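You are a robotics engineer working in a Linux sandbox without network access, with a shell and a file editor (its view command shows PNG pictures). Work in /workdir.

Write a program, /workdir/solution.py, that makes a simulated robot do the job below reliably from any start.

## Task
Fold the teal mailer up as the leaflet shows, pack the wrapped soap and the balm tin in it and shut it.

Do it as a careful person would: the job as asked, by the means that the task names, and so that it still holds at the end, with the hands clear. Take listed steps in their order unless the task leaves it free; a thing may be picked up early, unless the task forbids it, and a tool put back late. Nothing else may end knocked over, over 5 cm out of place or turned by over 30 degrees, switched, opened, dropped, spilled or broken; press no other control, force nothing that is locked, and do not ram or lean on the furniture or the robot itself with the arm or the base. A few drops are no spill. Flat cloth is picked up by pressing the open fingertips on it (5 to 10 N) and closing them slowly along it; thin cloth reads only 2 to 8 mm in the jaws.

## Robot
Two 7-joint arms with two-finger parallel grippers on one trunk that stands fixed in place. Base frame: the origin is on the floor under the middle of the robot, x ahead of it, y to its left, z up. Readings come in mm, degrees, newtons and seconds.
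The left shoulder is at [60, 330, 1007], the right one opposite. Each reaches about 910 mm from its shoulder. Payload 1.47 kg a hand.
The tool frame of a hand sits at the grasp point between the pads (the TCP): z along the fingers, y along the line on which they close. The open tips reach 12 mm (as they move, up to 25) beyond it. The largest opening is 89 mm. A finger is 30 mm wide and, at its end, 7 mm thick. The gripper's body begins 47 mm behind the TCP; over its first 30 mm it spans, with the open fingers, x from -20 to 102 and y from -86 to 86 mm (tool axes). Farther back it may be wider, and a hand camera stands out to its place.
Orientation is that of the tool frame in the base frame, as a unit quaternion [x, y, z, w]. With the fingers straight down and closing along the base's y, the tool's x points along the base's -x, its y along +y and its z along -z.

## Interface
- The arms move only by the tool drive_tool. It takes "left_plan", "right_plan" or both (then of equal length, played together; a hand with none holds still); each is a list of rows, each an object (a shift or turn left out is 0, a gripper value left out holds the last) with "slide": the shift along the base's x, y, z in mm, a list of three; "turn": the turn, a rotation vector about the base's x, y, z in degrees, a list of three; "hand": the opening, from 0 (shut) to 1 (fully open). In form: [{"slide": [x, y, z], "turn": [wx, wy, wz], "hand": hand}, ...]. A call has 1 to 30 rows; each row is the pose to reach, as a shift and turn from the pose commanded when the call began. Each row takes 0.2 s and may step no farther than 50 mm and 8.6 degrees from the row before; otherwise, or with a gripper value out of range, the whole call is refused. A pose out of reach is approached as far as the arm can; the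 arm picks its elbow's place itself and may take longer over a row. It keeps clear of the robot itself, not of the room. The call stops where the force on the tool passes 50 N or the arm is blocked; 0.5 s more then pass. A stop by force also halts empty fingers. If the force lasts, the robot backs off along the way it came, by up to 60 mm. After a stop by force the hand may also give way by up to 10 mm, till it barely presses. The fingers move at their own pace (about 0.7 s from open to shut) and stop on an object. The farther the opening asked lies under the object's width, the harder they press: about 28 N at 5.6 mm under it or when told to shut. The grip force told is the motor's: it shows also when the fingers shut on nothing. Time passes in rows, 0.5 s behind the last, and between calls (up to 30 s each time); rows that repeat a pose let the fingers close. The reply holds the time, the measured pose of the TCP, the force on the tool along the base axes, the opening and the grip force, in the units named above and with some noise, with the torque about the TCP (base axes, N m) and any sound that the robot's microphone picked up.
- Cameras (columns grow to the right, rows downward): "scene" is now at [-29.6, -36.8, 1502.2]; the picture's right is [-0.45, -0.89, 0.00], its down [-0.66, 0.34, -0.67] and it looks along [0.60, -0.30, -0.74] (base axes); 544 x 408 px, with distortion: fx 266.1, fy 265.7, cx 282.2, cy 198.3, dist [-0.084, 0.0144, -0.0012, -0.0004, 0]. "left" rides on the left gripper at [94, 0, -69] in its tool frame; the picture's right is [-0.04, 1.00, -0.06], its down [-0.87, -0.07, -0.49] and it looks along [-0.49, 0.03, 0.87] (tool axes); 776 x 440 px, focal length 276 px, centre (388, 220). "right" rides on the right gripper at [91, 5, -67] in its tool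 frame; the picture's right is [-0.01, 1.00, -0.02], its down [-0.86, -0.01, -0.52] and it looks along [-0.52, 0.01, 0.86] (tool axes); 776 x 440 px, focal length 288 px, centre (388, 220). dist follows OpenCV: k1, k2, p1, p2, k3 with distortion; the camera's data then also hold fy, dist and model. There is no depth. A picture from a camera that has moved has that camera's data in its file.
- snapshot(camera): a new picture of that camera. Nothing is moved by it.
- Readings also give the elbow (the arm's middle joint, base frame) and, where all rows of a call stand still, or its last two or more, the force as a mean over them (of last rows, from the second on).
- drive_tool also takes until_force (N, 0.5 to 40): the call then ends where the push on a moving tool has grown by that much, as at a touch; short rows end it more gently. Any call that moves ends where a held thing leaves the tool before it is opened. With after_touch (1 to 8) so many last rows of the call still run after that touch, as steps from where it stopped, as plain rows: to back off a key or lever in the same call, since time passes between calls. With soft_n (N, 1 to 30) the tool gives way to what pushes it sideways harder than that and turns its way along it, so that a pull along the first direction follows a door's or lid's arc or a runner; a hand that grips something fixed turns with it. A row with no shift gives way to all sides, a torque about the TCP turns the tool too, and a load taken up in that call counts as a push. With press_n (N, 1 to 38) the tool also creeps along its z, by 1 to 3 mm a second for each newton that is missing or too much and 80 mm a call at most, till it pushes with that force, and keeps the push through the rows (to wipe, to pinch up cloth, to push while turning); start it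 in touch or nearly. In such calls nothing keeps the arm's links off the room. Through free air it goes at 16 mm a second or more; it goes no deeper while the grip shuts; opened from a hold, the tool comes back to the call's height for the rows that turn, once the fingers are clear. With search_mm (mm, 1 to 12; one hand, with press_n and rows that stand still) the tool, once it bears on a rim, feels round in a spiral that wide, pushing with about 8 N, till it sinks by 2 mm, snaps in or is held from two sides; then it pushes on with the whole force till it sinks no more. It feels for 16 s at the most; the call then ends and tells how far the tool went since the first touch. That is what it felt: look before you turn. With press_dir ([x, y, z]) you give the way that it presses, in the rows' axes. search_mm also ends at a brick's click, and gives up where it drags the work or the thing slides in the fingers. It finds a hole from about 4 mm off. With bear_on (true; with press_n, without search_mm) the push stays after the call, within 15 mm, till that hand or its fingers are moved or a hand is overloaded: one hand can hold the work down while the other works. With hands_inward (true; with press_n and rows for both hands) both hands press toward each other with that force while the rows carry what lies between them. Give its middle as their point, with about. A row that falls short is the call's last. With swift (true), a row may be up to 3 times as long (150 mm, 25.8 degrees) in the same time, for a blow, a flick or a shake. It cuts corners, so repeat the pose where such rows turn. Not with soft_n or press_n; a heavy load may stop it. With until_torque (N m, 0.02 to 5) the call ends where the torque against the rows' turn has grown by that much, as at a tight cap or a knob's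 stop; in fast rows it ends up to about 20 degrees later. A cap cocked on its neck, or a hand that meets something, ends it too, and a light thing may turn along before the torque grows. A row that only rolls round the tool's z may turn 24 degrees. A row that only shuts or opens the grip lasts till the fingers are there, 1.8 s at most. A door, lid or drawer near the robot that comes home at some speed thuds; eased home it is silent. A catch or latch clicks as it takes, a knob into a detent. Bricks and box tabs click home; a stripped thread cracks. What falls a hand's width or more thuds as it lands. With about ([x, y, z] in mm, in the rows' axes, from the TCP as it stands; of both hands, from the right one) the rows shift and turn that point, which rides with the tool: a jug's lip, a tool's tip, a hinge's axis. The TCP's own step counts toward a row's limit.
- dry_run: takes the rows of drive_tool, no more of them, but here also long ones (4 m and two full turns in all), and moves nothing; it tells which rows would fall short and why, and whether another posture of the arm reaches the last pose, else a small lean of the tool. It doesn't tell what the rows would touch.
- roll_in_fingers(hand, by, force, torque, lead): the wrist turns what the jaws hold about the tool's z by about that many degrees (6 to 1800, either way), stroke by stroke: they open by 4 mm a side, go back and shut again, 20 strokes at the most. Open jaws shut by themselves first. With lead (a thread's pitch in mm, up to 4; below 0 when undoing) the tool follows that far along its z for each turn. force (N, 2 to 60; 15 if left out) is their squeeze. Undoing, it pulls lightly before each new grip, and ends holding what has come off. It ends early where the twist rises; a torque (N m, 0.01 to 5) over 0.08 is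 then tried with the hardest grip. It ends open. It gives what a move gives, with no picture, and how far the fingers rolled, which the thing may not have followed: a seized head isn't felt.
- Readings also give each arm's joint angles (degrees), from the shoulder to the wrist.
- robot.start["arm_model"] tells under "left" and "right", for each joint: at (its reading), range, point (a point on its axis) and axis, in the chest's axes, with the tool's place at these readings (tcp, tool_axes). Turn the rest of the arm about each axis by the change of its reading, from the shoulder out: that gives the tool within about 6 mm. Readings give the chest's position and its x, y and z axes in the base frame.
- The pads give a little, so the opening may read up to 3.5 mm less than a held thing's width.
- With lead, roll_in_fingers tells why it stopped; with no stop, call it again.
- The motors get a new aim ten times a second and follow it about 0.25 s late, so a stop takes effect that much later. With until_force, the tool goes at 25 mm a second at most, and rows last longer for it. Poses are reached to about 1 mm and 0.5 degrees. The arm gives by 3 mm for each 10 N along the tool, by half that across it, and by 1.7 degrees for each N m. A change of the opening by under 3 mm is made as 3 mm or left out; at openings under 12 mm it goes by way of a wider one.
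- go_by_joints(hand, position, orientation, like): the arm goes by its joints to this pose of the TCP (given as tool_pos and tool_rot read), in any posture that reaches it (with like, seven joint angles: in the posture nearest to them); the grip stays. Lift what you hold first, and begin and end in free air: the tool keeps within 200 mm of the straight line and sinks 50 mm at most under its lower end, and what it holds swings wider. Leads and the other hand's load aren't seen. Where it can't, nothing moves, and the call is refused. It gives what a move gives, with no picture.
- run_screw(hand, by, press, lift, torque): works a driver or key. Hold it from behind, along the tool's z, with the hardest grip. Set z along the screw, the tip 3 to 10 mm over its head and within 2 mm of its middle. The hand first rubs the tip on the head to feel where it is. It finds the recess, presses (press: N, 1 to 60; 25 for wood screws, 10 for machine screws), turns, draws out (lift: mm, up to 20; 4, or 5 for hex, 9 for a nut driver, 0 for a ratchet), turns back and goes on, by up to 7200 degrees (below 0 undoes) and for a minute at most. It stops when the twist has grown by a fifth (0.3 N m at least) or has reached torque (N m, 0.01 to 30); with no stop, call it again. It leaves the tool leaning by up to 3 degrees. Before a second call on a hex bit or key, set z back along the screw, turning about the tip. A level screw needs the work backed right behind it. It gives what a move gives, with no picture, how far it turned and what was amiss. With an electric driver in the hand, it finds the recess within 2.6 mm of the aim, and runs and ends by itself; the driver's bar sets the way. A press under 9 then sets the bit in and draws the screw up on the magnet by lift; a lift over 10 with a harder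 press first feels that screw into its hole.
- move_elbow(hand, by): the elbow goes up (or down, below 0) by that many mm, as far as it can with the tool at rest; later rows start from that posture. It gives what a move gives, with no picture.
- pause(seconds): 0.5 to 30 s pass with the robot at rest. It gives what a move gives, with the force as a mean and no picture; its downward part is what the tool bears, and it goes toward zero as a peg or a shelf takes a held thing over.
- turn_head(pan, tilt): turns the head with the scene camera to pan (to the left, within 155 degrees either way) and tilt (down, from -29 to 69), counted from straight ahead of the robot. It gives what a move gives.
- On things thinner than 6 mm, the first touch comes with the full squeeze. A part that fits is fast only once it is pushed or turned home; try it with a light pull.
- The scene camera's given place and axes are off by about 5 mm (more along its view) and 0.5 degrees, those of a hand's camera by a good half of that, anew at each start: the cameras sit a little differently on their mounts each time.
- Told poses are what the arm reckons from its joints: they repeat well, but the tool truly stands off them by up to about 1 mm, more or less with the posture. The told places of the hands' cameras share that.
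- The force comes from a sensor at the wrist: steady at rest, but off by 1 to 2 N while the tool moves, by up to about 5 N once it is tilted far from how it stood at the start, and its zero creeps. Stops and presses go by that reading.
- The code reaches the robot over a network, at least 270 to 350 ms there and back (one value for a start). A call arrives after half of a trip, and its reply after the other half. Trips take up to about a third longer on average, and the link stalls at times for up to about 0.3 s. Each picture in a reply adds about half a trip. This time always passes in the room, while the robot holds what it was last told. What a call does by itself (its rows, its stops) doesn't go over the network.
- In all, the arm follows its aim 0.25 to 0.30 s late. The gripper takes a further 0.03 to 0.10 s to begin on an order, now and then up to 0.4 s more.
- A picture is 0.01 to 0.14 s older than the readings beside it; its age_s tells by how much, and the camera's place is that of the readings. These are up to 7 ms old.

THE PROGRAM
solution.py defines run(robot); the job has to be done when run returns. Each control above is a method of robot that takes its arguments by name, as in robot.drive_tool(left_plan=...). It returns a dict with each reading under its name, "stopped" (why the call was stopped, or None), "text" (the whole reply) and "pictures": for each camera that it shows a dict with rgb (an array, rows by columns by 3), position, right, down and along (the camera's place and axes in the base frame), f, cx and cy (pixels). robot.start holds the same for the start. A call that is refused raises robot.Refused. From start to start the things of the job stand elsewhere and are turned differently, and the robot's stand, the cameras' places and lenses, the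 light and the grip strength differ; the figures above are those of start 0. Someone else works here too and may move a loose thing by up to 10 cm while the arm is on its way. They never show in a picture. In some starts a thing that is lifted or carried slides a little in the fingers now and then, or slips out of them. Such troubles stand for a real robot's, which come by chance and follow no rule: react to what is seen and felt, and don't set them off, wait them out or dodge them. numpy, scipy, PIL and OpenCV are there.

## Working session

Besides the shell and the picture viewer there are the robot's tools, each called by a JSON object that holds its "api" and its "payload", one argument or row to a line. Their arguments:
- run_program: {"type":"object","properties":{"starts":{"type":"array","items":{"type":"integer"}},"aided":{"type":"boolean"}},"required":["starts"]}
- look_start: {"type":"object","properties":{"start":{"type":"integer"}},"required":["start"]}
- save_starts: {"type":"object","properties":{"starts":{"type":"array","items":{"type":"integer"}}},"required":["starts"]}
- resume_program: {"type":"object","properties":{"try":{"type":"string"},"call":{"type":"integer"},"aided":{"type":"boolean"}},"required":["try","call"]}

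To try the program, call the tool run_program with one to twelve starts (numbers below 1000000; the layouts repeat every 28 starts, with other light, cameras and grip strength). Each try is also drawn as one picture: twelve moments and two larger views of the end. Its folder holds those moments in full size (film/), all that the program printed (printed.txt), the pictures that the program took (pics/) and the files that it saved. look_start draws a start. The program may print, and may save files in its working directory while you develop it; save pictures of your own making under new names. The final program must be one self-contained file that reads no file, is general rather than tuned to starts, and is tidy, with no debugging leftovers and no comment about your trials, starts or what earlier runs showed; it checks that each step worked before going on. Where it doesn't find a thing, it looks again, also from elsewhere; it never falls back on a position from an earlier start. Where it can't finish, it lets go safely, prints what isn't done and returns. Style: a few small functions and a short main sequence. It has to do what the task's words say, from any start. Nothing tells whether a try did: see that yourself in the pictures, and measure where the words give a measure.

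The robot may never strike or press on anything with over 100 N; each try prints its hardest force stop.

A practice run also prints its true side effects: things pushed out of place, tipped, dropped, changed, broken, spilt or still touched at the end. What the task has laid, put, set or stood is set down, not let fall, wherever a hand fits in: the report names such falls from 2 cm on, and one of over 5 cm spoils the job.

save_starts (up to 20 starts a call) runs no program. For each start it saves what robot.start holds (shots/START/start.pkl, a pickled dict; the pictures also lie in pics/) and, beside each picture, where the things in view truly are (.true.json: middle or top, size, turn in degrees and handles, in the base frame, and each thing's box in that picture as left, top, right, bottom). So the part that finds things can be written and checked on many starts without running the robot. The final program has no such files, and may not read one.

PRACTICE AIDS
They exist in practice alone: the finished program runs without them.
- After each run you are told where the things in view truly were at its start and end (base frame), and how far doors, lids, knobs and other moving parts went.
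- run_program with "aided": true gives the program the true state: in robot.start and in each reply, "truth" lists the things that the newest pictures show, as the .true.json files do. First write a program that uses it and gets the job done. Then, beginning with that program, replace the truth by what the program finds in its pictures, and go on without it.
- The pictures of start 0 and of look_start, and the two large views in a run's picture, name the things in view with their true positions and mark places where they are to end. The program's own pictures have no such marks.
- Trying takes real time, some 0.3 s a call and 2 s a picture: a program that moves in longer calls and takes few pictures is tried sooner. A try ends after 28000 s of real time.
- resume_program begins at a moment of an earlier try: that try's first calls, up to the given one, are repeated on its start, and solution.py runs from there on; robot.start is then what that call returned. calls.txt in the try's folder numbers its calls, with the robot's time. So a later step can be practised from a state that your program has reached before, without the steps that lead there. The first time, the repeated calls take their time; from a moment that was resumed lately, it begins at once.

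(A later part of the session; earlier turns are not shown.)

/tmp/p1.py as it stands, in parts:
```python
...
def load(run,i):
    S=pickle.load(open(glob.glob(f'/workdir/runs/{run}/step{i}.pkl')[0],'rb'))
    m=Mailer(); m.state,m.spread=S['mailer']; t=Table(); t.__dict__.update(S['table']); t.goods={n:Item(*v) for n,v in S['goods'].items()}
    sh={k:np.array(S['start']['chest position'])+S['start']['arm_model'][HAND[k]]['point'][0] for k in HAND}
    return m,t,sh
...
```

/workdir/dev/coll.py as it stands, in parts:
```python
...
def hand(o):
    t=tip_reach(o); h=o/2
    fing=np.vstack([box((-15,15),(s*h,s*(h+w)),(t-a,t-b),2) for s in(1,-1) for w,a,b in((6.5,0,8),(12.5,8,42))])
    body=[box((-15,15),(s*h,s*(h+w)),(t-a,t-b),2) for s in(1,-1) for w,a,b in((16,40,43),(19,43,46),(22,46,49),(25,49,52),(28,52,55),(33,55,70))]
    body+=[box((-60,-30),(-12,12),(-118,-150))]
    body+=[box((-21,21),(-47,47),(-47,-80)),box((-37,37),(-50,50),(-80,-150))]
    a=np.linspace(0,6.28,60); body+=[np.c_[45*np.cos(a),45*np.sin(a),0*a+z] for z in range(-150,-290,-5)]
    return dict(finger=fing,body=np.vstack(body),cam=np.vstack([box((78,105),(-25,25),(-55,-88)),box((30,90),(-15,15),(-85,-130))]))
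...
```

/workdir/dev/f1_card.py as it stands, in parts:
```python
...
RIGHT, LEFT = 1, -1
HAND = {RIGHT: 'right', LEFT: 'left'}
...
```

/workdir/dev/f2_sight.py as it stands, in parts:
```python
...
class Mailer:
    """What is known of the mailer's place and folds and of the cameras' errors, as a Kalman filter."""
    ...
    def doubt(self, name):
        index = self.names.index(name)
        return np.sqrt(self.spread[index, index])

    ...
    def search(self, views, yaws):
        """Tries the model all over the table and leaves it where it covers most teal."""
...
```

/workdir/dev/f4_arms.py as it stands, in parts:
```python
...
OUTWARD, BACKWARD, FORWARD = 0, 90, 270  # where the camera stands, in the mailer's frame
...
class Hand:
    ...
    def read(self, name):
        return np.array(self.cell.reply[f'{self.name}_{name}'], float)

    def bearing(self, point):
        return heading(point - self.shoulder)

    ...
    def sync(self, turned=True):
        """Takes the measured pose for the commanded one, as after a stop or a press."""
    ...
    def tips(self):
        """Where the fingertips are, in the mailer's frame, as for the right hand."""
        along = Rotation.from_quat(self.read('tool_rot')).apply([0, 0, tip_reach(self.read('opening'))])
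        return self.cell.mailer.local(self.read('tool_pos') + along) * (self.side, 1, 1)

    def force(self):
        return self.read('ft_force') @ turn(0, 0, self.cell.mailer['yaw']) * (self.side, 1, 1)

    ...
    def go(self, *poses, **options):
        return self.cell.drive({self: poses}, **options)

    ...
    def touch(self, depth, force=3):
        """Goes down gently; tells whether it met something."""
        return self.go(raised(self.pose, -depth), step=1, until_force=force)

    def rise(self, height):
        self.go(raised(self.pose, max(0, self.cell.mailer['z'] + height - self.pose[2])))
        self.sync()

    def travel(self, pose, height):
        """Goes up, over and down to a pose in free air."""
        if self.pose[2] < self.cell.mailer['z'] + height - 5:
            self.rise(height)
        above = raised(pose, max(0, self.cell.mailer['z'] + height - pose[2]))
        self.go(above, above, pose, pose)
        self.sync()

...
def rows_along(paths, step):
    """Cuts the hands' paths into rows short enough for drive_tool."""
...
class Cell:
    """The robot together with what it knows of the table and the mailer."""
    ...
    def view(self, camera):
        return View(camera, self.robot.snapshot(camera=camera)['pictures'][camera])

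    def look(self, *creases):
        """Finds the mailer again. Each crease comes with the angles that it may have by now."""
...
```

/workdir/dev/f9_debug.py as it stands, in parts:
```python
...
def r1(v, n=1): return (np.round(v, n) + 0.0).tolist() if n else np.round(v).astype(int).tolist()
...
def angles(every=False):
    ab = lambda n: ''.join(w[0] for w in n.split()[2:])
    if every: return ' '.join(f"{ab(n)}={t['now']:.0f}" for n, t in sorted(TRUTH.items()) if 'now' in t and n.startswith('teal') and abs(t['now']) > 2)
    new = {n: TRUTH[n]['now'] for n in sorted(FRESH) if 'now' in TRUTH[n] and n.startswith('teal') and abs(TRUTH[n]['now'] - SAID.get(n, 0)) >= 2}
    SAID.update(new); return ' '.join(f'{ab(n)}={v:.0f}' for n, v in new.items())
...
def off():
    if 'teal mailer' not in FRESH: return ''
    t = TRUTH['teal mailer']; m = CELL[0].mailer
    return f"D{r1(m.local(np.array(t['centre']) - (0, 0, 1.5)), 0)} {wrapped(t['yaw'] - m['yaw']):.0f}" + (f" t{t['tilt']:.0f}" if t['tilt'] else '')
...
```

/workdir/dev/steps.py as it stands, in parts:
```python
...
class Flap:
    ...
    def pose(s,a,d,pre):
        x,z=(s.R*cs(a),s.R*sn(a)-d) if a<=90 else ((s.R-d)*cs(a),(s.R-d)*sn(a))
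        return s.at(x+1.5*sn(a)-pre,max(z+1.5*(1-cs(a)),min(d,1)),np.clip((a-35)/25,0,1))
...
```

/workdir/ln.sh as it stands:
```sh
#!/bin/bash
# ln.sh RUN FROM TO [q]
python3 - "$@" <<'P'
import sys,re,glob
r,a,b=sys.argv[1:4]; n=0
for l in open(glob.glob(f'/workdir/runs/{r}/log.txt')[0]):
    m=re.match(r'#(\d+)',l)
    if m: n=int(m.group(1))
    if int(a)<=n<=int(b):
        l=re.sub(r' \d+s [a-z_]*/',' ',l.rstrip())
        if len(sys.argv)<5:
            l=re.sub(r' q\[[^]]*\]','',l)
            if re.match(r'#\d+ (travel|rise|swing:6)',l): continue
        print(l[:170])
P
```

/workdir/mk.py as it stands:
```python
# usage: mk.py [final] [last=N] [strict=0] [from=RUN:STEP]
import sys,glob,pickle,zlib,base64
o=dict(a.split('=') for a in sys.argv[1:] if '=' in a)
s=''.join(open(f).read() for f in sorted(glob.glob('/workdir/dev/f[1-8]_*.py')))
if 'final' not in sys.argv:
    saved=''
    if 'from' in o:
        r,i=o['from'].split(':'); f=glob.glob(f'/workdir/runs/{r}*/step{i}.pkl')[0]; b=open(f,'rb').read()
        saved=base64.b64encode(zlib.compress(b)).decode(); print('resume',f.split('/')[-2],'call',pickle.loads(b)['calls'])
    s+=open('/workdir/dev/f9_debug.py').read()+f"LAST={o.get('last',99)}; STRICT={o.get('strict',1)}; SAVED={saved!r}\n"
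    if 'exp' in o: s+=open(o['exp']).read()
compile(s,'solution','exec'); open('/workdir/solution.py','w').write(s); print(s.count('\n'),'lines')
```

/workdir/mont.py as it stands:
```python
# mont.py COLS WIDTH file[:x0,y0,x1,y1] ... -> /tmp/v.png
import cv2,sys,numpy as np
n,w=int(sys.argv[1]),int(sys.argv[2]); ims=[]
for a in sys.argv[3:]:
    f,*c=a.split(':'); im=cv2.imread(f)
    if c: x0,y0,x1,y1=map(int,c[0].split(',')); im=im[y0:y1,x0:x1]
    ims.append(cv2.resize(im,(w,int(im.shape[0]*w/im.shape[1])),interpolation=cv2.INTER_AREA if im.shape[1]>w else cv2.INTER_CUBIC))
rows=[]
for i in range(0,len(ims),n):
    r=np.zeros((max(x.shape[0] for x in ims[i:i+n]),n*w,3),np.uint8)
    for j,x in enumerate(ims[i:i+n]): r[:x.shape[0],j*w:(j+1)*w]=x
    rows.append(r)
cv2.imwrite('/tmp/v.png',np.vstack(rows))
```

```bash
cd /workdir && ls runs/089_start106/pics | sed -n '1,400p' | tr '\n' ' ' | sed 's/[0-9]*_[a-z]*.json//g' | cut -c1-2500; sed -n '235,265p' runs/089_start106/calls.txt | cut -c1-140
```

```text
 000_left.png  000_right.png  000_scene.png  005_scene.png  006_right.png  007_left.png  016_scene.png  017_right.png  018_left.png  034_scene.png  035_right.png  036_left.png  052_scene.png  053_right.png  054_left.png  069_scene.png  070_right.png  071_left.png  083_scene.png  084_left.png  109_scene.png  110_right.png  111_left.png  121_scene.png  122_right.png  139_scene.png  140_right.png  152_scene.png  153_right.png  161_scene.png  162_right.png  166_scene.png  167_right.png  168_left.png  178_scene.png  179_left.png  191_scene.png  192_left.png  200_scene.png  201_right.png  202_left.png  209_scene.png  210_right.png  211_left.png  223_scene.png  224_right.png  225_left.png  229_scene.png  230_right.png  231_left.png  240_scene.png  241_right.png  242_left.png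  250_scene.png  251_right.png  252_left.png  258_scene.png  259_right.png  260_left.png  269_scene.png  270_right.png  271_left.png  281_scene.png  282_right.png  283_left.png  289_scene.png  290_right.png  310_scene.png  311_right.png  312_left.png  317_scene.png  318_right.png  338_scene.png  339_right.png  340_left.png  345_scene.png  346_right.png  376_scene.png  377_right.png  378_left.png 
235 560.2 s snapshot
236 560.6 s snapshot
237 561.1 s snapshot
238 563.4 s drive_tool
239 567.5 s drive_tool
240 569.3 s drive_tool
241 571.0 s drive_tool
242 573.2 s drive_tool
243 574.9 s drive_tool
244 580.8 s go_by_joints
245 582.4 s drive_tool
246 583.5 s go_by_joints
247 583.8 s snapshot
248 584.2 s snapshot
249 584.7 s snapshot
250 588.1 s drive_tool
251 591.4 s drive_tool
252 616.5 s drive_tool
253 618.9 s drive_tool
254 619.1 s snapshot
255 619.6 s snapshot
256 622.2 s drive_tool
257 629.1 s drive_tool
258 630.1 s drive_tool
259 635.5 s drive_tool
260 637.6 s drive_tool
261 642.2 s drive_tool
262 644.1 s drive_tool
263 645.7 s drive_tool
264 647.2 s drive_tool
265 649.4 s drive_tool
```

```bash
cd /workdir && cat > dev/peek2.py <<'E'
import numpy as np
from scipy.spatial.transform import Rotation
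def run(robot):
    def state(r, tag):
        T = {}
        for cam in ('scene', 'left', 'right'):
            s = robot.snapshot(camera=cam); tr = s.get('truth') or []
            for t in (tr.get('things', []) if isinstance(tr, dict) else tr): T[t['name']] = t
        m = T['teal mailer']; R = Rotation.from_euler('z', m['yaw'], degrees=True).as_matrix()
        o = r['left_opening']; tip = np.array(r['left_tool_pos']) + Rotation.from_quat(r['left_tool_rot']).apply([0, 0, np.sqrt(55 ** 2 - (o / 2 - 8.95) ** 2) - 30])
        print(tag, ' '.join(f"{''.join(w[0] for w in n.split()[2:])}={t['now']:.0f}" for n, t in sorted(T.items()) if 'now' in t and n.startswith('teal')), m['centre'], m['yaw'],
              np.round((tip - m['centre'] + (0, 0, 1.5)) @ R, 1), o, np.round(np.array(r['left_ft_force']) @ R, 1), r['stopped'])
    state(robot.start, 'start')
    r = robot.drive_tool(left_plan=[{'slide': [0, 0, -i]} for i in range(1, 17)], until_force=3)
    state(r, 'touch')
E
cp dev/peek2.py solution.py
```

```text
(no output)
```

{"api": "resume_program", "payload": {
  "try": "089_start106",
  "call": 250,
  "aided": true
}}

```text
start 106: the program ran to its end; ended at 594 s after 7 calls; force stops 0; side effects: gift box left front ear is still touched; gift box left back ear is still touched; picture: runs/091_start106/film.png
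truly, at the start (base frame, mm): teal mailer middle [427.0, -111.0, 751.0], turned -50.0 degrees; wrapped soap middle [523.0, -420.0, 759.0], turned 179.0 degrees; teal mailer inside top [430.0, -108.0, 752.0], turned -50.0 degrees; balm tin middle [398.0, -471.0, 758.0], turned -79.0 degrees; teal mailer left outer wall middle [347.0, -17.0, 751.0], turned to -0.0 degrees (shut 90.0, open 0.0); teal mailer right front ear middle [437.0, -253.0, 751.0], turned to -0.0 degrees (shut 90.0, open 0.0); teal mailer left wall top middle [326.0, 8.0, 751.0], turned to 0.0 degrees (shut 90.0, open 0.0); teal mailer left back ear middle [417.0, 32.0, 751.0], turned to 0.0 degrees (shut 90.0, open 0.0); teal mailer left front ear middle [288.0, -78.0, 751.0], turned to -0.0 degrees (shut 90.0, open 0.0); teal mailer back wall middle [493.0, -55.0, 751.0], turned to -0.0 degrees (shut 90.0, open 0.0); teal mailer front wall middle [362.0, -166.0, 751.0], turned to 0.0 degrees (shut 90.0, open 0.0); teal mailer left inner wall middle [305.0, 33.0, 751.0], turned to 0.0 degrees (shut 90.0, open 0.0); teal mailer left lid wing middle [491.0, 79.0, 751.0], turned to 0.0 degrees (shut 90.0, open 0.0); teal mailer lid middle [557.0, 0.0, 751.0], turned to -0.0 degrees (shut 90.0, open 0.0); teal mailer right outer wall middle [507.0, -204.0, 751.0], turned to -0.0 degrees (shut 90.0, open 0.0); teal mailer right inner wall middle [549.0, -254.0, 751.0], turned to 0.0 degrees (shut 90.0, open 0.0)
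truly, at the end (base frame, mm): teal mailer middle [498.0, -68.0, 751.0], turned -96.0 degrees; wrapped soap middle [523.0, -420.0, 759.0], turned 179.0 degrees; teal mailer inside top [502.0, -68.0, 752.0], turned -96.0 degrees; balm tin middle [398.0, -471.0, 758.0], turned -79.0 degrees; teal mailer left wall top middle [513.0, 63.0, 800.0], turned to 1.4 degrees (shut 90.0, open 0.0); teal mailer left inner wall middle [515.0, 82.0, 827.0], turned to 1.4 degrees (shut 90.0, open 0.0); teal mailer left outer wall middle [511.0, 43.0, 774.0], turned to 52.2 degrees (shut 90.0, open 0.0); teal mailer left front ear middle [469.0, 31.0, 784.0], turned to 78.5 degrees (shut 90.0, open 0.0); teal mailer left back ear middle [550.0, 23.0, 785.0], turned to 76.3 degrees (shut 90.0, open 0.0); teal mailer left lid wing middle [597.0, 26.0, 861.0], turned to 0.0 degrees (shut 90.0, open 0.0); teal mailer front wall middle [435.0, -60.0, 779.0], turned to 75.4 degrees (shut 90.0, open 0.0); teal mailer back wall middle [563.0, -75.0, 779.0], turned to 73.6 degrees (shut 90.0, open 0.0); teal mailer right inner wall middle [481.0, -222.0, 822.0], turned to 1.3 degrees (shut 90.0, open 0.0); teal mailer lid middle [586.0, -77.0, 860.0], turned to 0.6 degrees (shut 90.0, open 0.0); teal mailer right wall top middle [483.0, -203.0, 796.0], turned to 7.4 degrees (shut 90.0, open 0.0); teal mailer right lid wing middle [574.0, -180.0, 861.0], turned to 1.4 degrees (shut 90.0, open 0.0)
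truly, parts that move: teal mailer left outer wall turns from 90 (shut) to 0 (open) degrees: -0 at the start, -0 to 94.4 on the way, 52.2 at the end; teal mailer right front ear turns from 90 (shut) to 0 (open) degrees: -0 at the start, -4.5 to 135.3 on the way, 78.2 at the end; teal mailer left wall top turns from 90 (shut) to 0 (open) degrees: 0 at the start, -0.3 to 14.4 on the way, 1.4 at the end; teal mailer left back ear turns from 90 (shut) to 0 (open) degrees: 0 at the start, -5.5 to 132.5 on the way, 76.3 at the end; teal mailer left front ear turns from 90 (shut) to 0 (open) degrees: -0 at the start, -4.5 to 135.8 on the way, 78.5 at the end; teal mailer back wall turns from 90 (shut) to 0 (open) degrees: -0 at the start, -0 to 90.6 on the way, 73.6 at the end; teal mailer front wall turns from 90 (shut) to 0 (open) degrees: 0 at the start, 0 to 136.9 on the way, 75.4 at the end; teal mailer left inner wall turns from 90 (shut) to 0 (open) degrees: 0 at the start, -0.1 to 12 on the way, 1.4 at the end
start bw=74 fw=75 lbe=77 lfe=79 liw=1 llw=0 low=52 lwt=1 l=1 riw=1 rlw=1 rwt=7 [498.0, -68.0, 751.0] -96.0 [-99.   -0.9  66.1] 50.0 [-0.1 -0.2  0.7] None
touch bw=74 fw=75 lbe=76 lfe=78 liw=1 llw=0 low=52 lwt=1 l=1 riw=1 rlw=1 rwt=7 [498.0, -68.0, 751.0] -96.0 [-98.8  -0.4  57.6] 50.0 [-0.5 -0.1  1.7] stopped in row 12 (left hand): the force on the tool changed by as much as was asked; the commanded pose now lies on the row's line, as far along as the tool got
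```

```bash
cd /workdir && sed -i '/drive_tool/d; /touch/d' solution.py && tail -3 solution.py && for s in 101 102 103 104 105 107 108 109 110; do awk 'NR>1 && $4=="drive_tool" && $2-p>15 {printf "%s:%.0f ", $1, $2-p} {p=$2}' runs/089_start$s/calls.txt; echo; done
```

```text
        print(tag, ' '.join(f"{''.join(w[0] for w in n.split()[2:])}={t['now']:.0f}" for n, t in sorted(T.items()) if 'now' in t and n.startswith('teal')), m['centre'], m['yaw'],
              np.round((tip - m['centre'] + (0, 0, 1.5)) @ R, 1), o, np.round(np.array(r['left_ft_force']) @ R, 1), r['stopped'])
    state(robot.start, 'start')
252:22 
239:20 
252:16 
280:25 
238:25 
253:20 
252:30 
281:25 
267:16 
```

{"api": "resume_program", "payload": {
  "try": "089_start106",
  "call": 252,
  "aided": true
}}

```text
start 106: the program ran to its end; ended at 618 s after 3 calls; force stops 0; side effects: gift box left front ear is still touched; gift box left back ear is still touched; picture: runs/092_start106/film.png
truly, at the start (base frame, mm): teal mailer middle [427.0, -111.0, 751.0], turned -50.0 degrees; wrapped soap middle [523.0, -420.0, 759.0], turned 179.0 degrees; teal mailer inside top [430.0, -108.0, 752.0], turned -50.0 degrees; balm tin middle [398.0, -471.0, 758.0], turned -79.0 degrees; teal mailer left outer wall middle [347.0, -17.0, 751.0], turned to -0.0 degrees (shut 90.0, open 0.0); teal mailer right front ear middle [437.0, -253.0, 751.0], turned to -0.0 degrees (shut 90.0, open 0.0); teal mailer left wall top middle [326.0, 8.0, 751.0], turned to 0.0 degrees (shut 90.0, open 0.0); teal mailer left back ear middle [417.0, 32.0, 751.0], turned to 0.0 degrees (shut 90.0, open 0.0); teal mailer left front ear middle [288.0, -78.0, 751.0], turned to -0.0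 degrees (shut 90.0, open 0.0); teal mailer back wall middle [493.0, -55.0, 751.0], turned to -0.0 degrees (shut 90.0, open 0.0); teal mailer front wall middle [362.0, -166.0, 751.0], turned to 0.0 degrees (shut 90.0, open 0.0); teal mailer left inner wall middle [305.0, 33.0, 751.0], turned to 0.0 degrees (shut 90.0, open 0.0); teal mailer left lid wing middle [491.0, 79.0, 751.0], turned to 0.0 degrees (shut 90.0, open 0.0); teal mailer lid middle [557.0, 0.0, 751.0], turned to -0.0 degrees (shut 90.0, open 0.0); teal mailer right outer wall middle [507.0, -204.0, 751.0], turned to -0.0 degrees (shut 90.0, open 0.0); teal mailer right inner wall middle [549.0, -254.0, 751.0], turned to 0.0 degrees (shut 90.0, open 0.0)
truly, at the end (base frame, mm): teal mailer middle [496.0, -67.0, 751.0], turned -96.0 degrees; wrapped soap middle [523.0, -420.0, 759.0], turned 179.0 degrees; teal mailer inside top [500.0, -68.0, 752.0], turned -96.0 degrees; balm tin middle [398.0, -471.0, 758.0], turned -79.0 degrees; teal mailer left wall top middle [509.0, 66.0, 798.0], turned to 1.3 degrees (shut 90.0, open 0.0); teal mailer left outer wall middle [507.0, 45.0, 773.0], turned to 49.1 degrees (shut 90.0, open 0.0); teal mailer left back ear middle [545.0, 24.0, 784.0], turned to 77.9 degrees (shut 90.0, open 0.0); teal mailer left front ear middle [475.0, 26.0, 778.0], turned to 88.2 degrees (shut 90.0, open 0.0); teal mailer left inner wall middle [511.0, 86.0, 823.0], turned to 1.3 degrees (shut 90.0, open 0.0); teal mailer left lid wing middle [592.0, 28.0, 862.0], turned to 0.0 degrees (shut 90.0, open 0.0); teal mailer front wall middle [441.0, -62.0, 780.0], turned to 92.4 degrees (shut 90.0, open 0.0); teal mailer back wall middle [560.0, -73.0, 780.0], turned to 75.6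 degrees (shut 90.0, open 0.0); teal mailer right inner wall middle [481.0, -224.0, 820.0], turned to 1.3 degrees (shut 90.0, open 0.0); teal mailer lid middle [581.0, -76.0, 861.0], turned to -1.1 degrees (shut 90.0, open 0.0); teal mailer right wall top middle [483.0, -204.0, 795.0], turned to 7.3 degrees (shut 90.0, open 0.0); teal mailer right lid wing middle [571.0, -179.0, 862.0], turned to 1.4 degrees (shut 90.0, open 0.0)
truly, parts that move: teal mailer left outer wall turns from 90 (shut) to 0 (open) degrees: -0 at the start, -0 to 52.2 on the way, 49.1 at the end; teal mailer right front ear turns from 90 (shut) to 0 (open) degrees: -0 at the start, -0 to -0 on the way, -0 at the end; teal mailer left wall top turns from 90 (shut) to 0 (open) degrees: 0 at the start, 0 to 1.4 on the way, 1.3 at the end; teal mailer left back ear turns from 90 (shut) to 0 (open) degrees: 0 at the start, 0 to 77.9 on the way, 77.9 at the end; teal mailer left front ear turns from 90 (shut) to 0 (open) degrees: -0 at the start, -0 to 88.2 on the way, 88.2 at the end; teal mailer back wall turns from 90 (shut) to 0 (open) degrees: -0 at the start, -0 to 75.6 on the way, 75.6 at the end; teal mailer front wall turns from 90 (shut) to 0 (open) degrees: 0 at the start, 0 to 92.4 on the way, 92.4 at the end; teal mailer left inner wall turns from 90 (shut) to 0 (open) degrees: 0 at the start, 0 to 1.4 on the way, 1.3 at the end
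start bw=76 fw=92 lbe=78 lfe=88 liw=1 llw=0 low=49 lwt=1 l=-1 riw=1 rlw=1 rwt=7 [496.0, -67.0, 751.0] -96.0 [-90.1   1.7  41.1] 12.9 [ 0.  -0.1  4.7] None
```

```bash
cd /workdir && ls runs/089_start106 runs/092_start106 runs/092_start106/pics | grep -v json | head -30; python3 mont.py 2 776 $(ls runs/091_start106/pics/*_left.png | tail -1) $(ls runs/092_start106/pics/*_left.png | tail -1) $(ls runs/091_start106/pics/*_right.png | tail -1) $(ls runs/092_start106/pics/*_right.png | tail -1)
```

```text
runs/089_start106:
calls.txt
film
film.png
pics
printed.txt
solution.py

runs/092_start106:
calls.txt
film
film.png
pics
printed.txt
solution.py

runs/092_start106/pics:
299_scene.png
300_left.png
301_right.png
```

View /tmp/v.png

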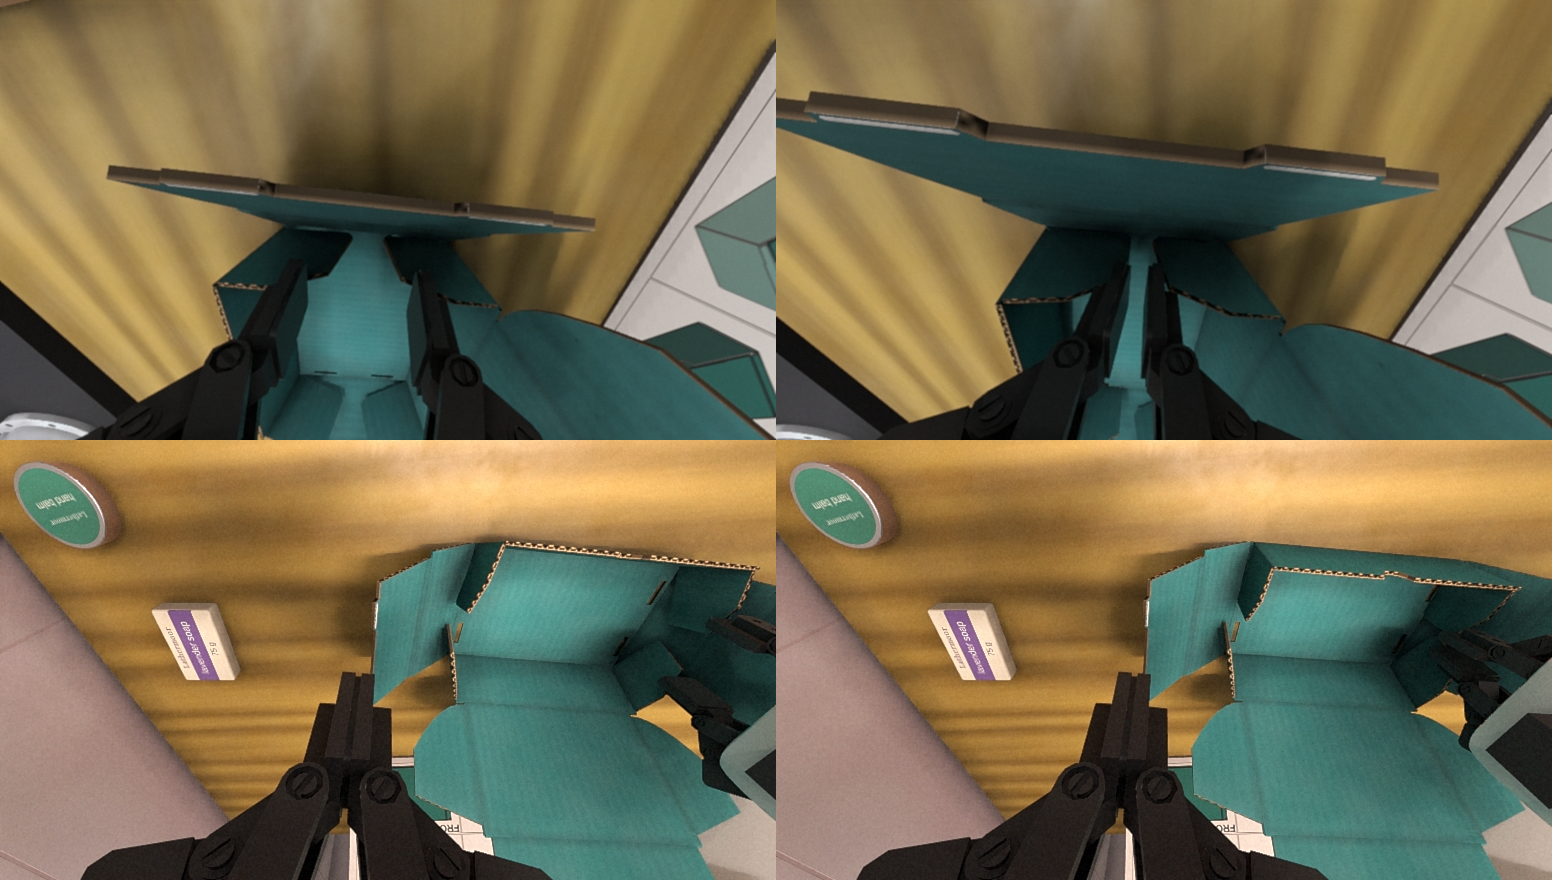

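```bash
cd /workdir && grep '^==' runs/088_start39/log.txt | tr '\n' ';' ; cat > dev/x_hold.py <<'E'
def adopt(cell):
    for cam in ('scene', 'left', 'right'): cell.view(cam)
    t = TRUTH['teal mailer']; m = cell.mailer
    m.state.update(x=t['centre'][0], y=t['centre'][1], z=t['centre'][2] - 1.5, yaw=t['yaw'])
    for h in cell.hands.values():
        h.pose[6] = h.read('opening'); h.pose[3] = h.bearing(h.read('tool_pos')) - h.side * h.read('joint angles')[6]; h.sync()
def peek(cell):
    cell.view('scene'); h = cell.hands[LEFT]
    print(r1(h.pose[6]), r1(h.tips()), h.read('opening'), r1(h.force()), r1(h.read('torque'), 2), angles(True), off(), cell.reply['clock'])
def experiment(cell):
    for h in cell.hands.values(): h.holding = None
    adopt(cell); hand = cell.hands[LEFT]
    def at(x, z, opening): return hand.at(x, -1, z, OUTWARD, opening=opening)
    rows = rows_along({hand: [at(98, 56, 50), at(92, 54, 46), at(90, 50, 37), at(90, 44, 24), *[at(90, 39, 13)] * 2]}, 1.2)[:, 0]
    for i in range(0, len(rows), 2):
        hand.go(*rows[i:i + 2]); peek(cell)
E
python3 mk.py from=088_start39:10 exp=dev/x_hold.py
```

```text
== 0 find the mailer call 0;== 1 measure the table call 0;== 2 lay the card ready call 15;== 3 fold the front wall call 43;== 4 raise the back wall call 74;== 5 fold the back wall call 101;== 6 turn in the left ears call 119;== 7 turn in the right ears call 149;== 8 raise the right outer wall call 180;== 9 raise the left outer wall call 195;== 10 lock the right inner wall call 223;== 11 lock the left inner wall call 258;== 12 pack the wrapped soap call 291;== 13 pack the balm tin call 334;== 14 fold the right wing call 366;== 15 fold the left wing call 390;== 16 fold the tuck flap call 416;== 17 lower the lid call 439;== 18 tuck the flap in call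 458;== 19 press the lid shut call 467;resume 088_start39 call 223
1736 lines
```

{"api": "resume_program", "payload": {
  "try": "089_start106",
  "call": 251,
  "aided": true
}}

```text
start 106: the program ran to its end; ended at 626 s after 28 calls; force stops 0; side effects: gift box left front ear is still touched; gift box left back ear is still touched; gift box left dust is still touched; picture: runs/093_start106/film.png
truly, at the start (base frame, mm): teal mailer middle [427.0, -111.0, 751.0], turned -50.0 degrees; wrapped soap middle [523.0, -420.0, 759.0], turned 179.0 degrees; teal mailer inside top [430.0, -108.0, 752.0], turned -50.0 degrees; balm tin middle [398.0, -471.0, 758.0], turned -79.0 degrees; teal mailer left outer wall middle [347.0, -17.0, 751.0], turned to -0.0 degrees (shut 90.0, open 0.0); teal mailer right front ear middle [437.0, -253.0, 751.0], turned to -0.0 degrees (shut 90.0, open 0.0); teal mailer left wall top middle [326.0, 8.0, 751.0], turned to 0.0 degrees (shut 90.0, open 0.0); teal mailer left back ear middle [417.0, 32.0, 751.0], turned to 0.0 degrees (shut 90.0, open 0.0); teal mailer left front ear middle [288.0, -78.0, 751.0], turned to -0.0 degrees (shut 90.0, open 0.0); teal mailer back wall middle [493.0, -55.0, 751.0], turned to -0.0 degrees (shut 90.0, open 0.0); teal mailer front wall middle [362.0, -166.0, 751.0], turned to 0.0 degrees (shut 90.0, open 0.0); teal mailer left inner wall middle [305.0, 33.0, 751.0], turned to 0.0 degrees (shut 90.0, open 0.0); teal mailer left lid wing middle [491.0, 79.0, 751.0], turned to 0.0 degrees (shut 90.0, open 0.0); teal mailer lid middle [557.0, 0.0, 751.0], turned to -0.0 degrees (shut 90.0, open 0.0); teal mailer right outer wall middle [507.0, -204.0, 751.0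], turned to -0.0 degrees (shut 90.0, open 0.0); teal mailer right inner wall middle [549.0, -254.0, 751.0], turned to 0.0 degrees (shut 90.0, open 0.0)
truly, at the end (base frame, mm): teal mailer middle [498.0, -68.0, 751.0], turned -96.0 degrees; wrapped soap middle [523.0, -420.0, 759.0], turned 179.0 degrees; teal mailer inside top [502.0, -68.0, 752.0], turned -96.0 degrees; balm tin middle [398.0, -471.0, 758.0], turned -79.0 degrees; teal mailer left back ear middle [540.0, 20.0, 779.0], turned to 86.6 degrees (shut 90.0, open 0.0); teal mailer left wall top middle [513.0, 66.0, 798.0], turned to 1.3 degrees (shut 90.0, open 0.0); teal mailer left front ear middle [477.0, 27.0, 779.0], turned to 86.7 degrees (shut 90.0, open 0.0); teal mailer left outer wall middle [511.0, 45.0, 773.0], turned to 48.5 degrees (shut 90.0, open 0.0); teal mailer left inner wall middle [516.0, 86.0, 823.0], turned to 1.4 degrees (shut 90.0, open 0.0); teal mailer left lid wing middle [568.0, 29.0, 866.0], turned to 0.0 degrees (shut 90.0, open 0.0); teal mailer back wall middle [555.0, -74.0, 780.0], turned to 90.0 degrees (shut 90.0, open 0.0); teal mailer front wall middle [442.0, -61.0, 780.0], turned to 90.4 degrees (shut 90.0, open 0.0); teal mailer lid middle [557.0, -74.0, 865.0], turned to -2.4 degrees (shut 90.0, open 0.0); teal mailer right inner wall middle [481.0, -224.0, 820.0], turned to 1.3 degrees (shut 90.0, open 0.0); teal mailer right lid wing middle [545.0, -177.0, 866.0], turned to 1.4 degrees (shut 90.0, open 0.0); teal mailer right wall top middle [483.0, -205.0, 795.0], turned to 7.3 degrees (shut 90.0, open 0.0)
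truly, parts that move: teal mailer left outer wall turns from 90 (shut) to 0 (open) degrees: -0 at the start, -0 to 52.2 on the way, 48.5 at the end; teal mailer right front ear turns from 90 (shut) to 0 (open) degrees: -0 at the start, -0 to -0 on the way, -0 at the end; teal mailer left wall top turns from 90 (shut) to 0 (open) degrees: 0 at the start, 0 to 1.4 on the way, 1.3 at the end; teal mailer left back ear turns from 90 (shut) to 0 (open) degrees: 0 at the start, 0 to 88.5 on the way, 86.6 at the end; teal mailer left front ear turns from 90 (shut) to 0 (open) degrees: -0 at the start, -0 to 91.2 on the way, 86.7 at the end; teal mailer back wall turns from 90 (shut) to 0 (open) degrees: -0 at the start, -0 to 90 on the way, 90 at the end; teal mailer front wall turns from 90 (shut) to 0 (open) degrees: 0 at the start, 0 to 91.4 on the way, 90.4 at the end; teal mailer left inner wall turns from 90 (shut) to 0 (open) degrees: 0 at the start, 0 to 1.4 on the way, 1.4 at the end
50.0 [98.2, 0.2, 57.2] 50.0 [0.9, -0.5, 4.1] [0.05, -0.04, 0.01] bw=74 fw=76 lbe=77 lfe=79 low=52 rwt=7 D[0, 0, 0] 0 595.4
48.7 [96.4, 0.3, 56.6] 46.9 [0.9, -0.2, 4.4] [0.05, -0.06, 0.0] bw=75 fw=78 lbe=80 lfe=82 low=52 rwt=7 D[0, 0, 0] 0 597.1
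47.3 [94.9, 0.5, 56.5] 46.9 [0.8, -0.2, 4.6] [0.08, -0.06, 0.01] bw=75 fw=78 lbe=82 lfe=84 low=52 rwt=7 D[0, 0, 0] 0 598.8
46.0 [92.5, 0.7, 56.5] 46.9 [1.1, 0.1, 5.2] [0.04, -0.04, 0.0] bw=75 fw=79 lbe=84 lfe=87 low=52 rwt=7 D[0, 0, 0] 0 600.5
41.5 [91.8, 1.0, 54.7] 42.0 [0.9, 0.0, 5.6] [0.07, -0.02, 0.0] bw=78 fw=82 lbe=85 lfe=88 low=52 rwt=7 D[0, 0, 0] 0 607.0
37.0 [90.6, 0.8, 52.3] 36.4 [0.7, 0.0, 5.8] [0.09, -0.04, 0.0] bw=82 fw=86 lbe=87 lfe=90 low=52 rwt=7 D[0, 0, 0] 0 614.1
31.8 [90.3, 1.3, 51.0] 29.0 [0.9, 0.1, 6.4] [0.04, 0.0, -0.01] bw=85 fw=88 lbe=87 lfe=90 low=52 rwt=7 D[0, 0, 0] 0 615.8
26.6 [89.6, 1.4, 49.3] 25.2 [0.6, 0.1, 7.3] [0.07, -0.06, 0.01] bw=87 fw=90 lbe=88 lfe=91 low=52 rwt=7 D[0, 0, 0] 0 618.0
21.8 [89.5, 2.4, 47.9] 22.0 [1.4, -0.7, 9.2] [0.03, -0.12, 0.04] bw=88 fw=91 lbe=88 lfe=90 low=52 l=-4 rwt=7 D[0, 0, 0] 0 619.8
17.4 [89.9, 1.5, 45.0] 17.8 [-0.5, -0.2, 7.5] [0.09, -0.12, 0.01] bw=88 fw=89 lbe=87 lfe=86 low=49 rwt=7 D[0, 0, 0] 0 622.1
13.0 [89.5, 1.8, 43.5] 10.5 [0.3, -0.9, 8.7] [0.08, -0.08, 0.01] bw=90 fw=90 lbe=87 lfe=87 low=48 l=-2 rwt=7 D[0, 0, 0] 0 623.8
13.0 [89.5, 1.8, 43.5] 10.5 [0.2, -0.8, 8.5] [0.09, -0.1, 0.01] bw=90 fw=90 lbe=87 lfe=87 low=48 l=-2 rwt=7 D[0, 0, 0] 0 625.3
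```

```bash
cd /workdir && cat dev/off.py; ls dev | tr '\n' ' '; ls runs/088_start39 | head -60 | tr '\n' ' '; ./ln.sh 088_start39 223 258
```

```text
import sys,time,json,glob,pickle
for f in ('f1_card','f2_sight','f3_table'): exec(compile(open(f'/workdir/dev/{f}.py').read(),f,'exec'))
def truth(s):
    seen={}
    for f in glob.glob(f'/workdir/shots/{s}/pics/*.true.json'):
        for t in json.load(open(f))['things']: seen[t['name']]=t
    return seen
def start(s): return pickle.load(open(f'/workdir/shots/{s}/start.pkl','rb'))
def pic(f):
    d=json.load(open(f[:-4]+'.json')); d['rgb']=cv2.imread(f)[...,::-1].copy(); return View(f[:-4].split('_')[-1],d)
def looks(run):
    """yield (n, prior, views) for each look of a run"""
    d=glob.glob(f'/workdir/runs/{run}*')[0]
    pics=sorted(glob.glob(d+'/pics/*.png')); pics=[p for p in pics if not p.split('/')[-1].startswith('000')]
    groups=[]
    for p in pics:
        if 'scene' in p or not groups: groups.append([])
        groups[-1].append(p)
    for f,g in zip(sorted(glob.glob(d+'/look*.pkl')),groups):
        yield f[-7:-4],pickle.load(open(f,'rb')),g
base0.py base1.py base2.py coll.py d2.py d3.py d4.py d5.py d6.py det.py e1.py e_roll.py elbow.py elbow_plan.py f1_card.py f2_sight.py f3_table.py f4_arms.py f5_fold.py f6_pack.py f7_run.py f9_debug.py final_089.py g1.py g3.py g4.py g6.py g7.py kin.py margins.py model.py off.py p1.py p2.py p4.py p5.py peek.py peek2.py st.py steps.py vis.py ways.pkl x_hold.py calls.txt film film.png log.txt look003.pkl look012.pkl look026.pkl look040.pkl look051.pkl look071.pkl look082.pkl look097.pkl look109.pkl look117.pkl look122.pkl look133.pkl look145.pkl look154.pkl look163.pkl look176.pkl look182.pkl look192.pkl look202.pkl look210.pkl look220.pkl look232.pkl look239.pkl look265.pkl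 look273.pkl look299.pkl look304.pkl look309.pkl look340.pkl look370.pkl look378.pkl look387.pkl look396.pkl look404.pkl look413.pkl look422.pkl look436.pkl look443.pkl look455.pkl look464.pkl look474.pkl pics printed.txt solution.py step0.pkl step1.pkl step10.pkl step11.pkl step12.pkl step13.pkl step14.pkl step15.pkl step16.pkl step17.pkl step18.pkl step19.pkl #225 let_go:1011 r[89.6,2.3,-25.5] F[-0.1,-0.5,2.8] o3  D[0,2,-46] -0
#226 grip:694 r[89.4,1.3,19.6] F[-0.2,-0.3,0.0] o22 rbe=79 rfe=79 D[-1,2,1] -0
#230 swing:717 l[175.0,-29.9,172.0] F[-0.5,-0.5,-0.1] o0  D[-2,2,1] -0
#232 swing:717 r[175.0,-30.1,172.2] F[-0.3,-0.8,-0.2] o0  D[-2,2,1] -0
  look232 [472.0,-28.2,746.7,-93.2] lwt:10/1 liw:-6/1 c0.16 |  D[0,0,1] 0
#237 touch:699 l[99.0,-1.0,58.7] F[0.2,-0.3,0.8] o50  D[0,0,1] 0
#238 hold_upright:965 l[88.8,1.0,45.8] F[0.5,-2.1,10.8] o13 bw=91 fw=92 lbe=89 lfe=90 l=-5 D[0,0,1] 0
#239 hold_upright:969 l[89.1,-0.1,47.3] F[-0.6,-0.7,5.0] o22 fw=90 D[0,0,1] 0
  look239 [471.9,-28.2,746.7,-93.2] fw:75/90 lfe:76/89 lbe:78/88 lwt:9/1 liw:-6/1 c0.05 | bw=89 fw=90 lbe=88 lfe=89 low=52 l=-4 rbe=74 rfe=76 row=45 rwt=5 D[0,0,1] 0
#242 stand_outer_wall:1197 r[242.5,-12.7,60.6] F[-0.4,-0.4,0.1] o0 H[0,-1,6] bw=88 l=-3 D[0,0,1] 0
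#243 stand_outer_wall:1199 r[121.4,-15.3,105.0] F[0.1,-0.8,-0.1] o0 H[0,-1,6] rbe=88 rfe=88 row=79 D[0,-1,1] -1
#244 stand_outer_wall:1199 r[116.9,-15.0,105.3] F[0.1,-0.3,0.2] o0 H[0,-1,6]  D[0,-1,1] -1
#245 roll_inner_wall:1214 r[77.5,-12.3,66.5] F[0.1,-1.2,2.2] o45 H[0,-1,6] riw=12 row=90 rwt=75 D[0,-1,1] -1
#246 roll_inner_wall:1217 r[73.5,-11.6,45.4] F[-1.0,-1.5,3.0] o45 H[0,-1,6] riw=16 rwt=99 D[0,-1,1] -1
#247 rock_walls:976 l[89.5,-0.7,48.3] F[0.7,-1.4,6.0] o21  D[0,-1,1] -1
#248 roll_inner_wall:1219 r[79.9,-9.1,29.6] F[-1.6,0.1,2.6] o32 H[-1,-1,6] riw=46 D[1,0,1] 0
#249 roll_inner_wall:1221 r[89.5,-8.8,10.6] F[1.1,-2.4,6.2] o10 H[-1,-1,5] lfe=88 riw=109 rwt=72 D[0,0,1] 0
#250 roll_inner_wall:1225 r[88.8,-8.2,11.9] F[-0.4,-0.1,0.0] o12 H[-1,-1,6] riw=99 rwt=80 D[0,0,1] 0
#251 rock_walls:976 l[89.6,-0.8,47.9] F[-0.1,-1.6,6.5] o21 lbe=87 D[0,0,1] 0
  !#251 roll_inner_wall/rock_walls:976 heard: click,click
#252 roll_inner_wall:1227 r[88.9,-13.3,74.6] F[-0.6,-0.5,-0.2] o26 H[-1,-1,6]  D[0,0,1] 0
#253 roll_inner_wall:1228 r[86.3,-13.2,69.9] F[-0.3,-0.3,0.4] o0 H[0,-1,6]  D[0,0,1] 0
#254 touch:699 r[86.2,-13.2,64.0] F[-0.1,-0.6,0.7] o0 H[0,0,2]  D[0,0,1] 0
#255 lock_side:1250 r[85.7,-13.0,63.6] F[0.3,-2.2,5.3] o0 H[0,-1,2]  D[0,0,1] 0
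#256 lock_side:1254 r[84.9,-12.9,62.2] F[1.8,-5.4,15.2] o0 H[0,0,2] riw=89 rwt=91 D[0,0,1] 0
== 11 lock the left inner wall call 258
```

```bash
cd /workdir && cat > dev/v_up.py <<'E'
exec(open('/workdir/dev/off.py').read()); exec(open('/workdir/dev/f4_arms.py').read())
import types
def pictures(d, n):
    snaps=[int(l.split()[0]) for l in open(d+'/calls.txt') if 'snapshot' in l]
    pics=[p for p in sorted(glob.glob(d+'/pics/*.png')) if not p.split('/')[-1].startswith('000')]
    out=[]
    for c,p in zip(snaps,pics):
        if c==n+1+len(out): out.append(p)
    return out
def judge(state,spread,ps,side):
    V={v.camera:v for v in map(pic,ps)}
    c=types.SimpleNamespace(mailer=Mailer(),view=V.get,hands={k:types.SimpleNamespace(name=n,holding=None if n in V else 'down') for k,n in HAND.items()})
    c.mailer.state,c.mailer.spread=dict(state),spread.copy()
    try: views=Cell.look(c,('back',(88,74)),('front',(88,75)),(('outer',side),(45,25,90)))
    except Failed: return 'LOST',c.mailer
    m=c.mailer
    return f"b{m['back']:.0f}+{m['lid']:.0f} ({m.doubt('back'):.1f}) f{m['front']:.0f} ({m.doubt('front'):.1f})",m
if __name__=='__main__':
  for d in sorted(glob.glob('/workdir/runs/08[4-8]_*'))[int(sys.argv[1])::2]:
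    L=open(d+'/log.txt').read()
    m=re.search(r'look(\d+)[^\n]*\n(?:#[^\n]*travel[^\n]*\n|#[^\n]*rise[^\n]*\n)*#\d+[^\n]*hold_upright/touch.*?look(\d+)[^|]*\| ([^\n]*)',L,re.S)
    if not m: continue
    out=[]
    for n in map(int,m.groups()[:2]):
        state,spread,creases,hold=pickle.load(open(f'{d}/look{n:03d}.pkl','rb')); side=creases[0][0][1]
        out.append(judge(state,spread,[p for p in pictures(d,n) if HAND[-side] not in p.split('/')[-1]],side)[0])
    print(d[-11:],side,'before',out[0],'after',out[1],m.group(3)[:12],flush=True)
E
export OMP_NUM_THREADS=1; (timeout 500 python3 dev/v_up.py 0 > /tmp/a0.txt 2>&1 &  timeout 500 python3 dev/v_up.py 1 > /tmp/a1.txt 2>&1; wait); sort /tmp/a0.txt /tmp/a1.txt
```

```text
/084_start1 1 before b72+3 (0.7) f75 (0.3) after b88+-1 (0.6) f84 (0.8) bw=89 fw=90 
/084_start5 1 before b76+-1 (0.7) f76 (0.4) after b89+-4 (0.6) f84 (1.1) bw=90 fw=86 
/084_start6 1 before b74+1 (0.7) f76 (0.3) after b89+-2 (0.7) f84 (5.0) bw=89 fw=85 
/084_start7 1 before b73+-0 (0.7) f76 (0.3) after b88+-2 (0.6) f84 (0.9) bw=89 fw=87 
/084_start8 1 before b73+0 (0.7) f76 (0.3) after b87+-1 (0.7) f80 (2.4) bw=88 fw=84 
/084_start9 1 before b72+2 (0.7) f75 (0.3) after b88+-1 (0.7) f82 (1.0) bw=89 fw=85 
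084_start21 -1 before b74+0 (0.7) f75 (0.3) after b87+-1 (0.6) f75 (0.3) bw=88 fw=87 
084_start27 -1 before b75+-1 (0.6) f75 (0.4) after b88+-1 (0.6) f90 (7.4) bw=89 fw=90 
085_start38 1 before b72+5 (0.7) f74 (0.4) after b86+2 (0.6) f85 (0.9) bw=87 fw=88 
085_start39 1 before b74+0 (0.7) f78 (0.8) after b87+1 (0.7) f83 (0.8) bw=88 fw=88 
085_start40 1 before b73+2 (0.7) f75 (0.3) after b87+-0 (0.6) f75 (0.3) bw=89 fw=90 
085_start42 1 before b70+12 (0.7) f76 (0.3) after b85+7 (0.6) f85 (0.9) bw=86 fw=86 
085_start44 1 before b73+-0 (0.7) f80 (1.0) after b88+-3 (0.6) f84 (0.8) bw=88 fw=88 
085_start46 1 before b73+0 (0.7) f76 (0.3) after b89+-3 (0.6) f83 (1.0) bw=89 fw=87 
085_start48 1 before b72+2 (0.7) f75 (0.3) after b88+-1 (0.6) f84 (0.8) bw=88 fw=88 
085_start50 1 before b74+1 (0.7) f90 (6.3) after b88+-0 (0.6) f83 (0.8) bw=88 fw=86 
085_start51 1 before b72+10 (0.7) f76 (0.4) after b84+4 (0.7) f91 (7.6) bw=87 fw=82 
085_start55 -1 before b74+-0 (0.6) f75 (0.3) after b88+-2 (0.6) f82 (0.8) bw=89 fw=90 
086_start31 -1 before b72+0 (0.7) f76 (0.4) after b88+-2 (0.6) f81 (1.0) bw=89 fw=88 
086_start35 1 before b70+1 (0.7) f75 (0.3) after b88+-1 (0.6) f84 (0.8) bw=88 fw=89 
086_start38 1 before b72+5 (0.7) f76 (0.4) after b87+-0 (0.6) f85 (1.0) bw=89 fw=87 
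086_start40 1 before b74+-0 (0.7) f75 (0.3) after b86+-0 (0.6) f75 (0.3) bw=88 fw=87 
086_start41 1 before b72+0 (0.7) f75 (0.3) after b86+0 (0.7) f82 (1.3) bw=87 fw=84 
086_start43 1 before b73+1 (0.7) f75 (0.3) after b85+0 (0.7) f87 (5.0) bw=86 fw=86 
086_start51 1 before b68+17 (0.8) f74 (0.4) after b83+8 (0.7) f91 (7.1) bw=86 fw=84 
086_start54 1 before b73+0 (0.7) f75 (0.3) after b88+-1 (0.7) f84 (0.8) bw=89 fw=87 
087_start29 1 before b72+11 (0.6) f76 (0.3) after b84+5 (0.6) f84 (1.8) bw=86 fw=84 
087_start30 1 before b72+1 (0.7) f76 (0.3) after b88+-2 (0.6) f84 (0.8) bw=89 fw=88 
087_start39 1 before b71+1 (0.8) f73 (0.4) after b88+-2 (0.6) f83 (0.8) bw=89 fw=90 
087_start43 1 before b70+1 (0.8) f75 (0.3) after b88+-0 (0.7) f83 (0.8) bw=88 fw=89 
087_start45 1 before b76+-1 (0.7) f77 (1.0) after b89+-5 (0.6) f82 (1.0) bw=90 fw=87 
087_start47 1 before b72+1 (0.7) f74 (0.3) after b88+-1 (0.6) f83 (0.8) bw=88 fw=89 
087_start49 -1 before b73+0 (0.7) f75 (0.3) after b88+-1 (0.6) f82 (0.8) bw=89 fw=88 
087_start52 1 before b75+-1 (0.7) f75 (0.4) after b89+-4 (0.6) f83 (0.8) bw=90 fw=86 
088_start29 1 before b71+2 (0.7) f76 (0.3) after b87+0 (0.6) f85 (0.8) bw=88 fw=88 
088_start32 1 before b72+1 (0.7) f75 (0.4) after b86+0 (0.8) f83 (0.8) bw=88 fw=89 
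088_start34 1 before b73+0 (0.8) f90 (7.7) after b89+-2 (0.8) f90 (7.1) bw=88 fw=89 
088_start36 1 before b74+-1 (0.7) f75 (0.3) after b88+-2 (0.6) f82 (0.9) bw=88 fw=85 
088_start39 1 before b71+1 (0.8) f74 (0.4) after b88+-1 (0.6) f83 (0.8) bw=89 fw=90 
088_start53 1 before b75+-1 (0.8) f79 (1.1) after b89+-1 (0.6) f88 (4.8) bw=90 fw=90 
```

```bash
cd /workdir && cut -c1-330 runs/089_start106/printed.txt; sed -n '262,400p' runs/089_start106/calls.txt | awk '{printf "%s:%s:%s ", $1,$2,substr($4,1,4)}'; python3 mont.py 3 520 runs/089_start106/pics/{310_scene,311_right,317_scene,318_right,338_scene,339_right,345_scene,346_right,376_scene}.png
```

```text
lock_side: the inner wall does not lie against the ears
lock_side: the inner wall does not lie against the ears
lock_side: the mailer is not where or how it should be
stopped in row 3 (left hand): the force on the tool passed its limit at 59 N (the readings are from after the stop); the commanded pose is now the measured one
stopped in row 3 (left hand): the force on the tool passed its limit at 60 N (the readings are from after the stop); the commanded pose is now the measured one
lock_side: stopped in row 3 (left hand): the force on the tool passed its limit at 76 N (the readings are from after the stop); the commanded pose is now the measured one
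stopped in row 3 (left hand): the force on the tool passed its limit at 61 N (the readings are from after the stop); the commanded pose is now the measured one
Not done: could not lock the right inner wall, so the mailer is not packed and shut.
262:644.1:driv 263:645.7:driv 264:647.2:driv 265:649.4:driv 266:650.9:driv 267:653.1:driv 268:654.8:driv 269:656.4:driv 270:658.0:driv 271:659.1:go_b 272:660.8:driv 273:661.9:go_b 274:662.1:snap 275:662.6:snap 276:663.1:snap 277:666.9:driv 278:669.8:driv 279:690.2:driv 280:692.1:driv 281:692.4:snap 282:692.8:snap 283:695.4:driv 284:699.8:driv 285:705.5:driv 286:707.9:driv 287:712.6:driv 288:714.6:driv 289:718.0:driv 290:719.9:driv 291:721.5:driv 292:723.7:driv 293:725.3:driv 294:727.6:driv 295:729.2:driv 296:730.9:driv 297:732.5:driv 298:733.6:go_b 299:735.2:driv 300:736.3:go_b 301:736.6:snap 302:737.1:snap 303:737.6:snap 304:741.6:driv 305:745.1:driv 306:765.1:driv 307:766.9:driv 308:767.2:snap 309:767.6:snap 310:770.5:driv 311:774.9:driv 312:780.5:driv 313:783.0:driv 314:787.6:driv 315:789.5:driv 316:792.9:driv 317:794.4:driv 318:799.0:driv 319:801.3:driv 320:802.9:driv 321:806.7:driv 322:808.7:driv 323:814.0:driv 324:819.4:driv 325:824.5:driv 326:826.5:driv 327:827.7:driv 328:830.0:driv 329:831.6:driv 330:833.1:driv 331:835.3:driv 332:837.0:driv 333:838.6:driv 334:840.2:driv 335:841.4:go_b 336:843.1:driv 337:844.3:go_b 338:844.6:snap 339:845.1:snap 340:845.5:snap 341:850.2:driv 342:851.6:driv 343:852.9:driv 344:854.5:driv 345:855.8:driv 346:857.0:driv 347:858.6:driv 348:859.9:driv 349:861.1:driv 
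```

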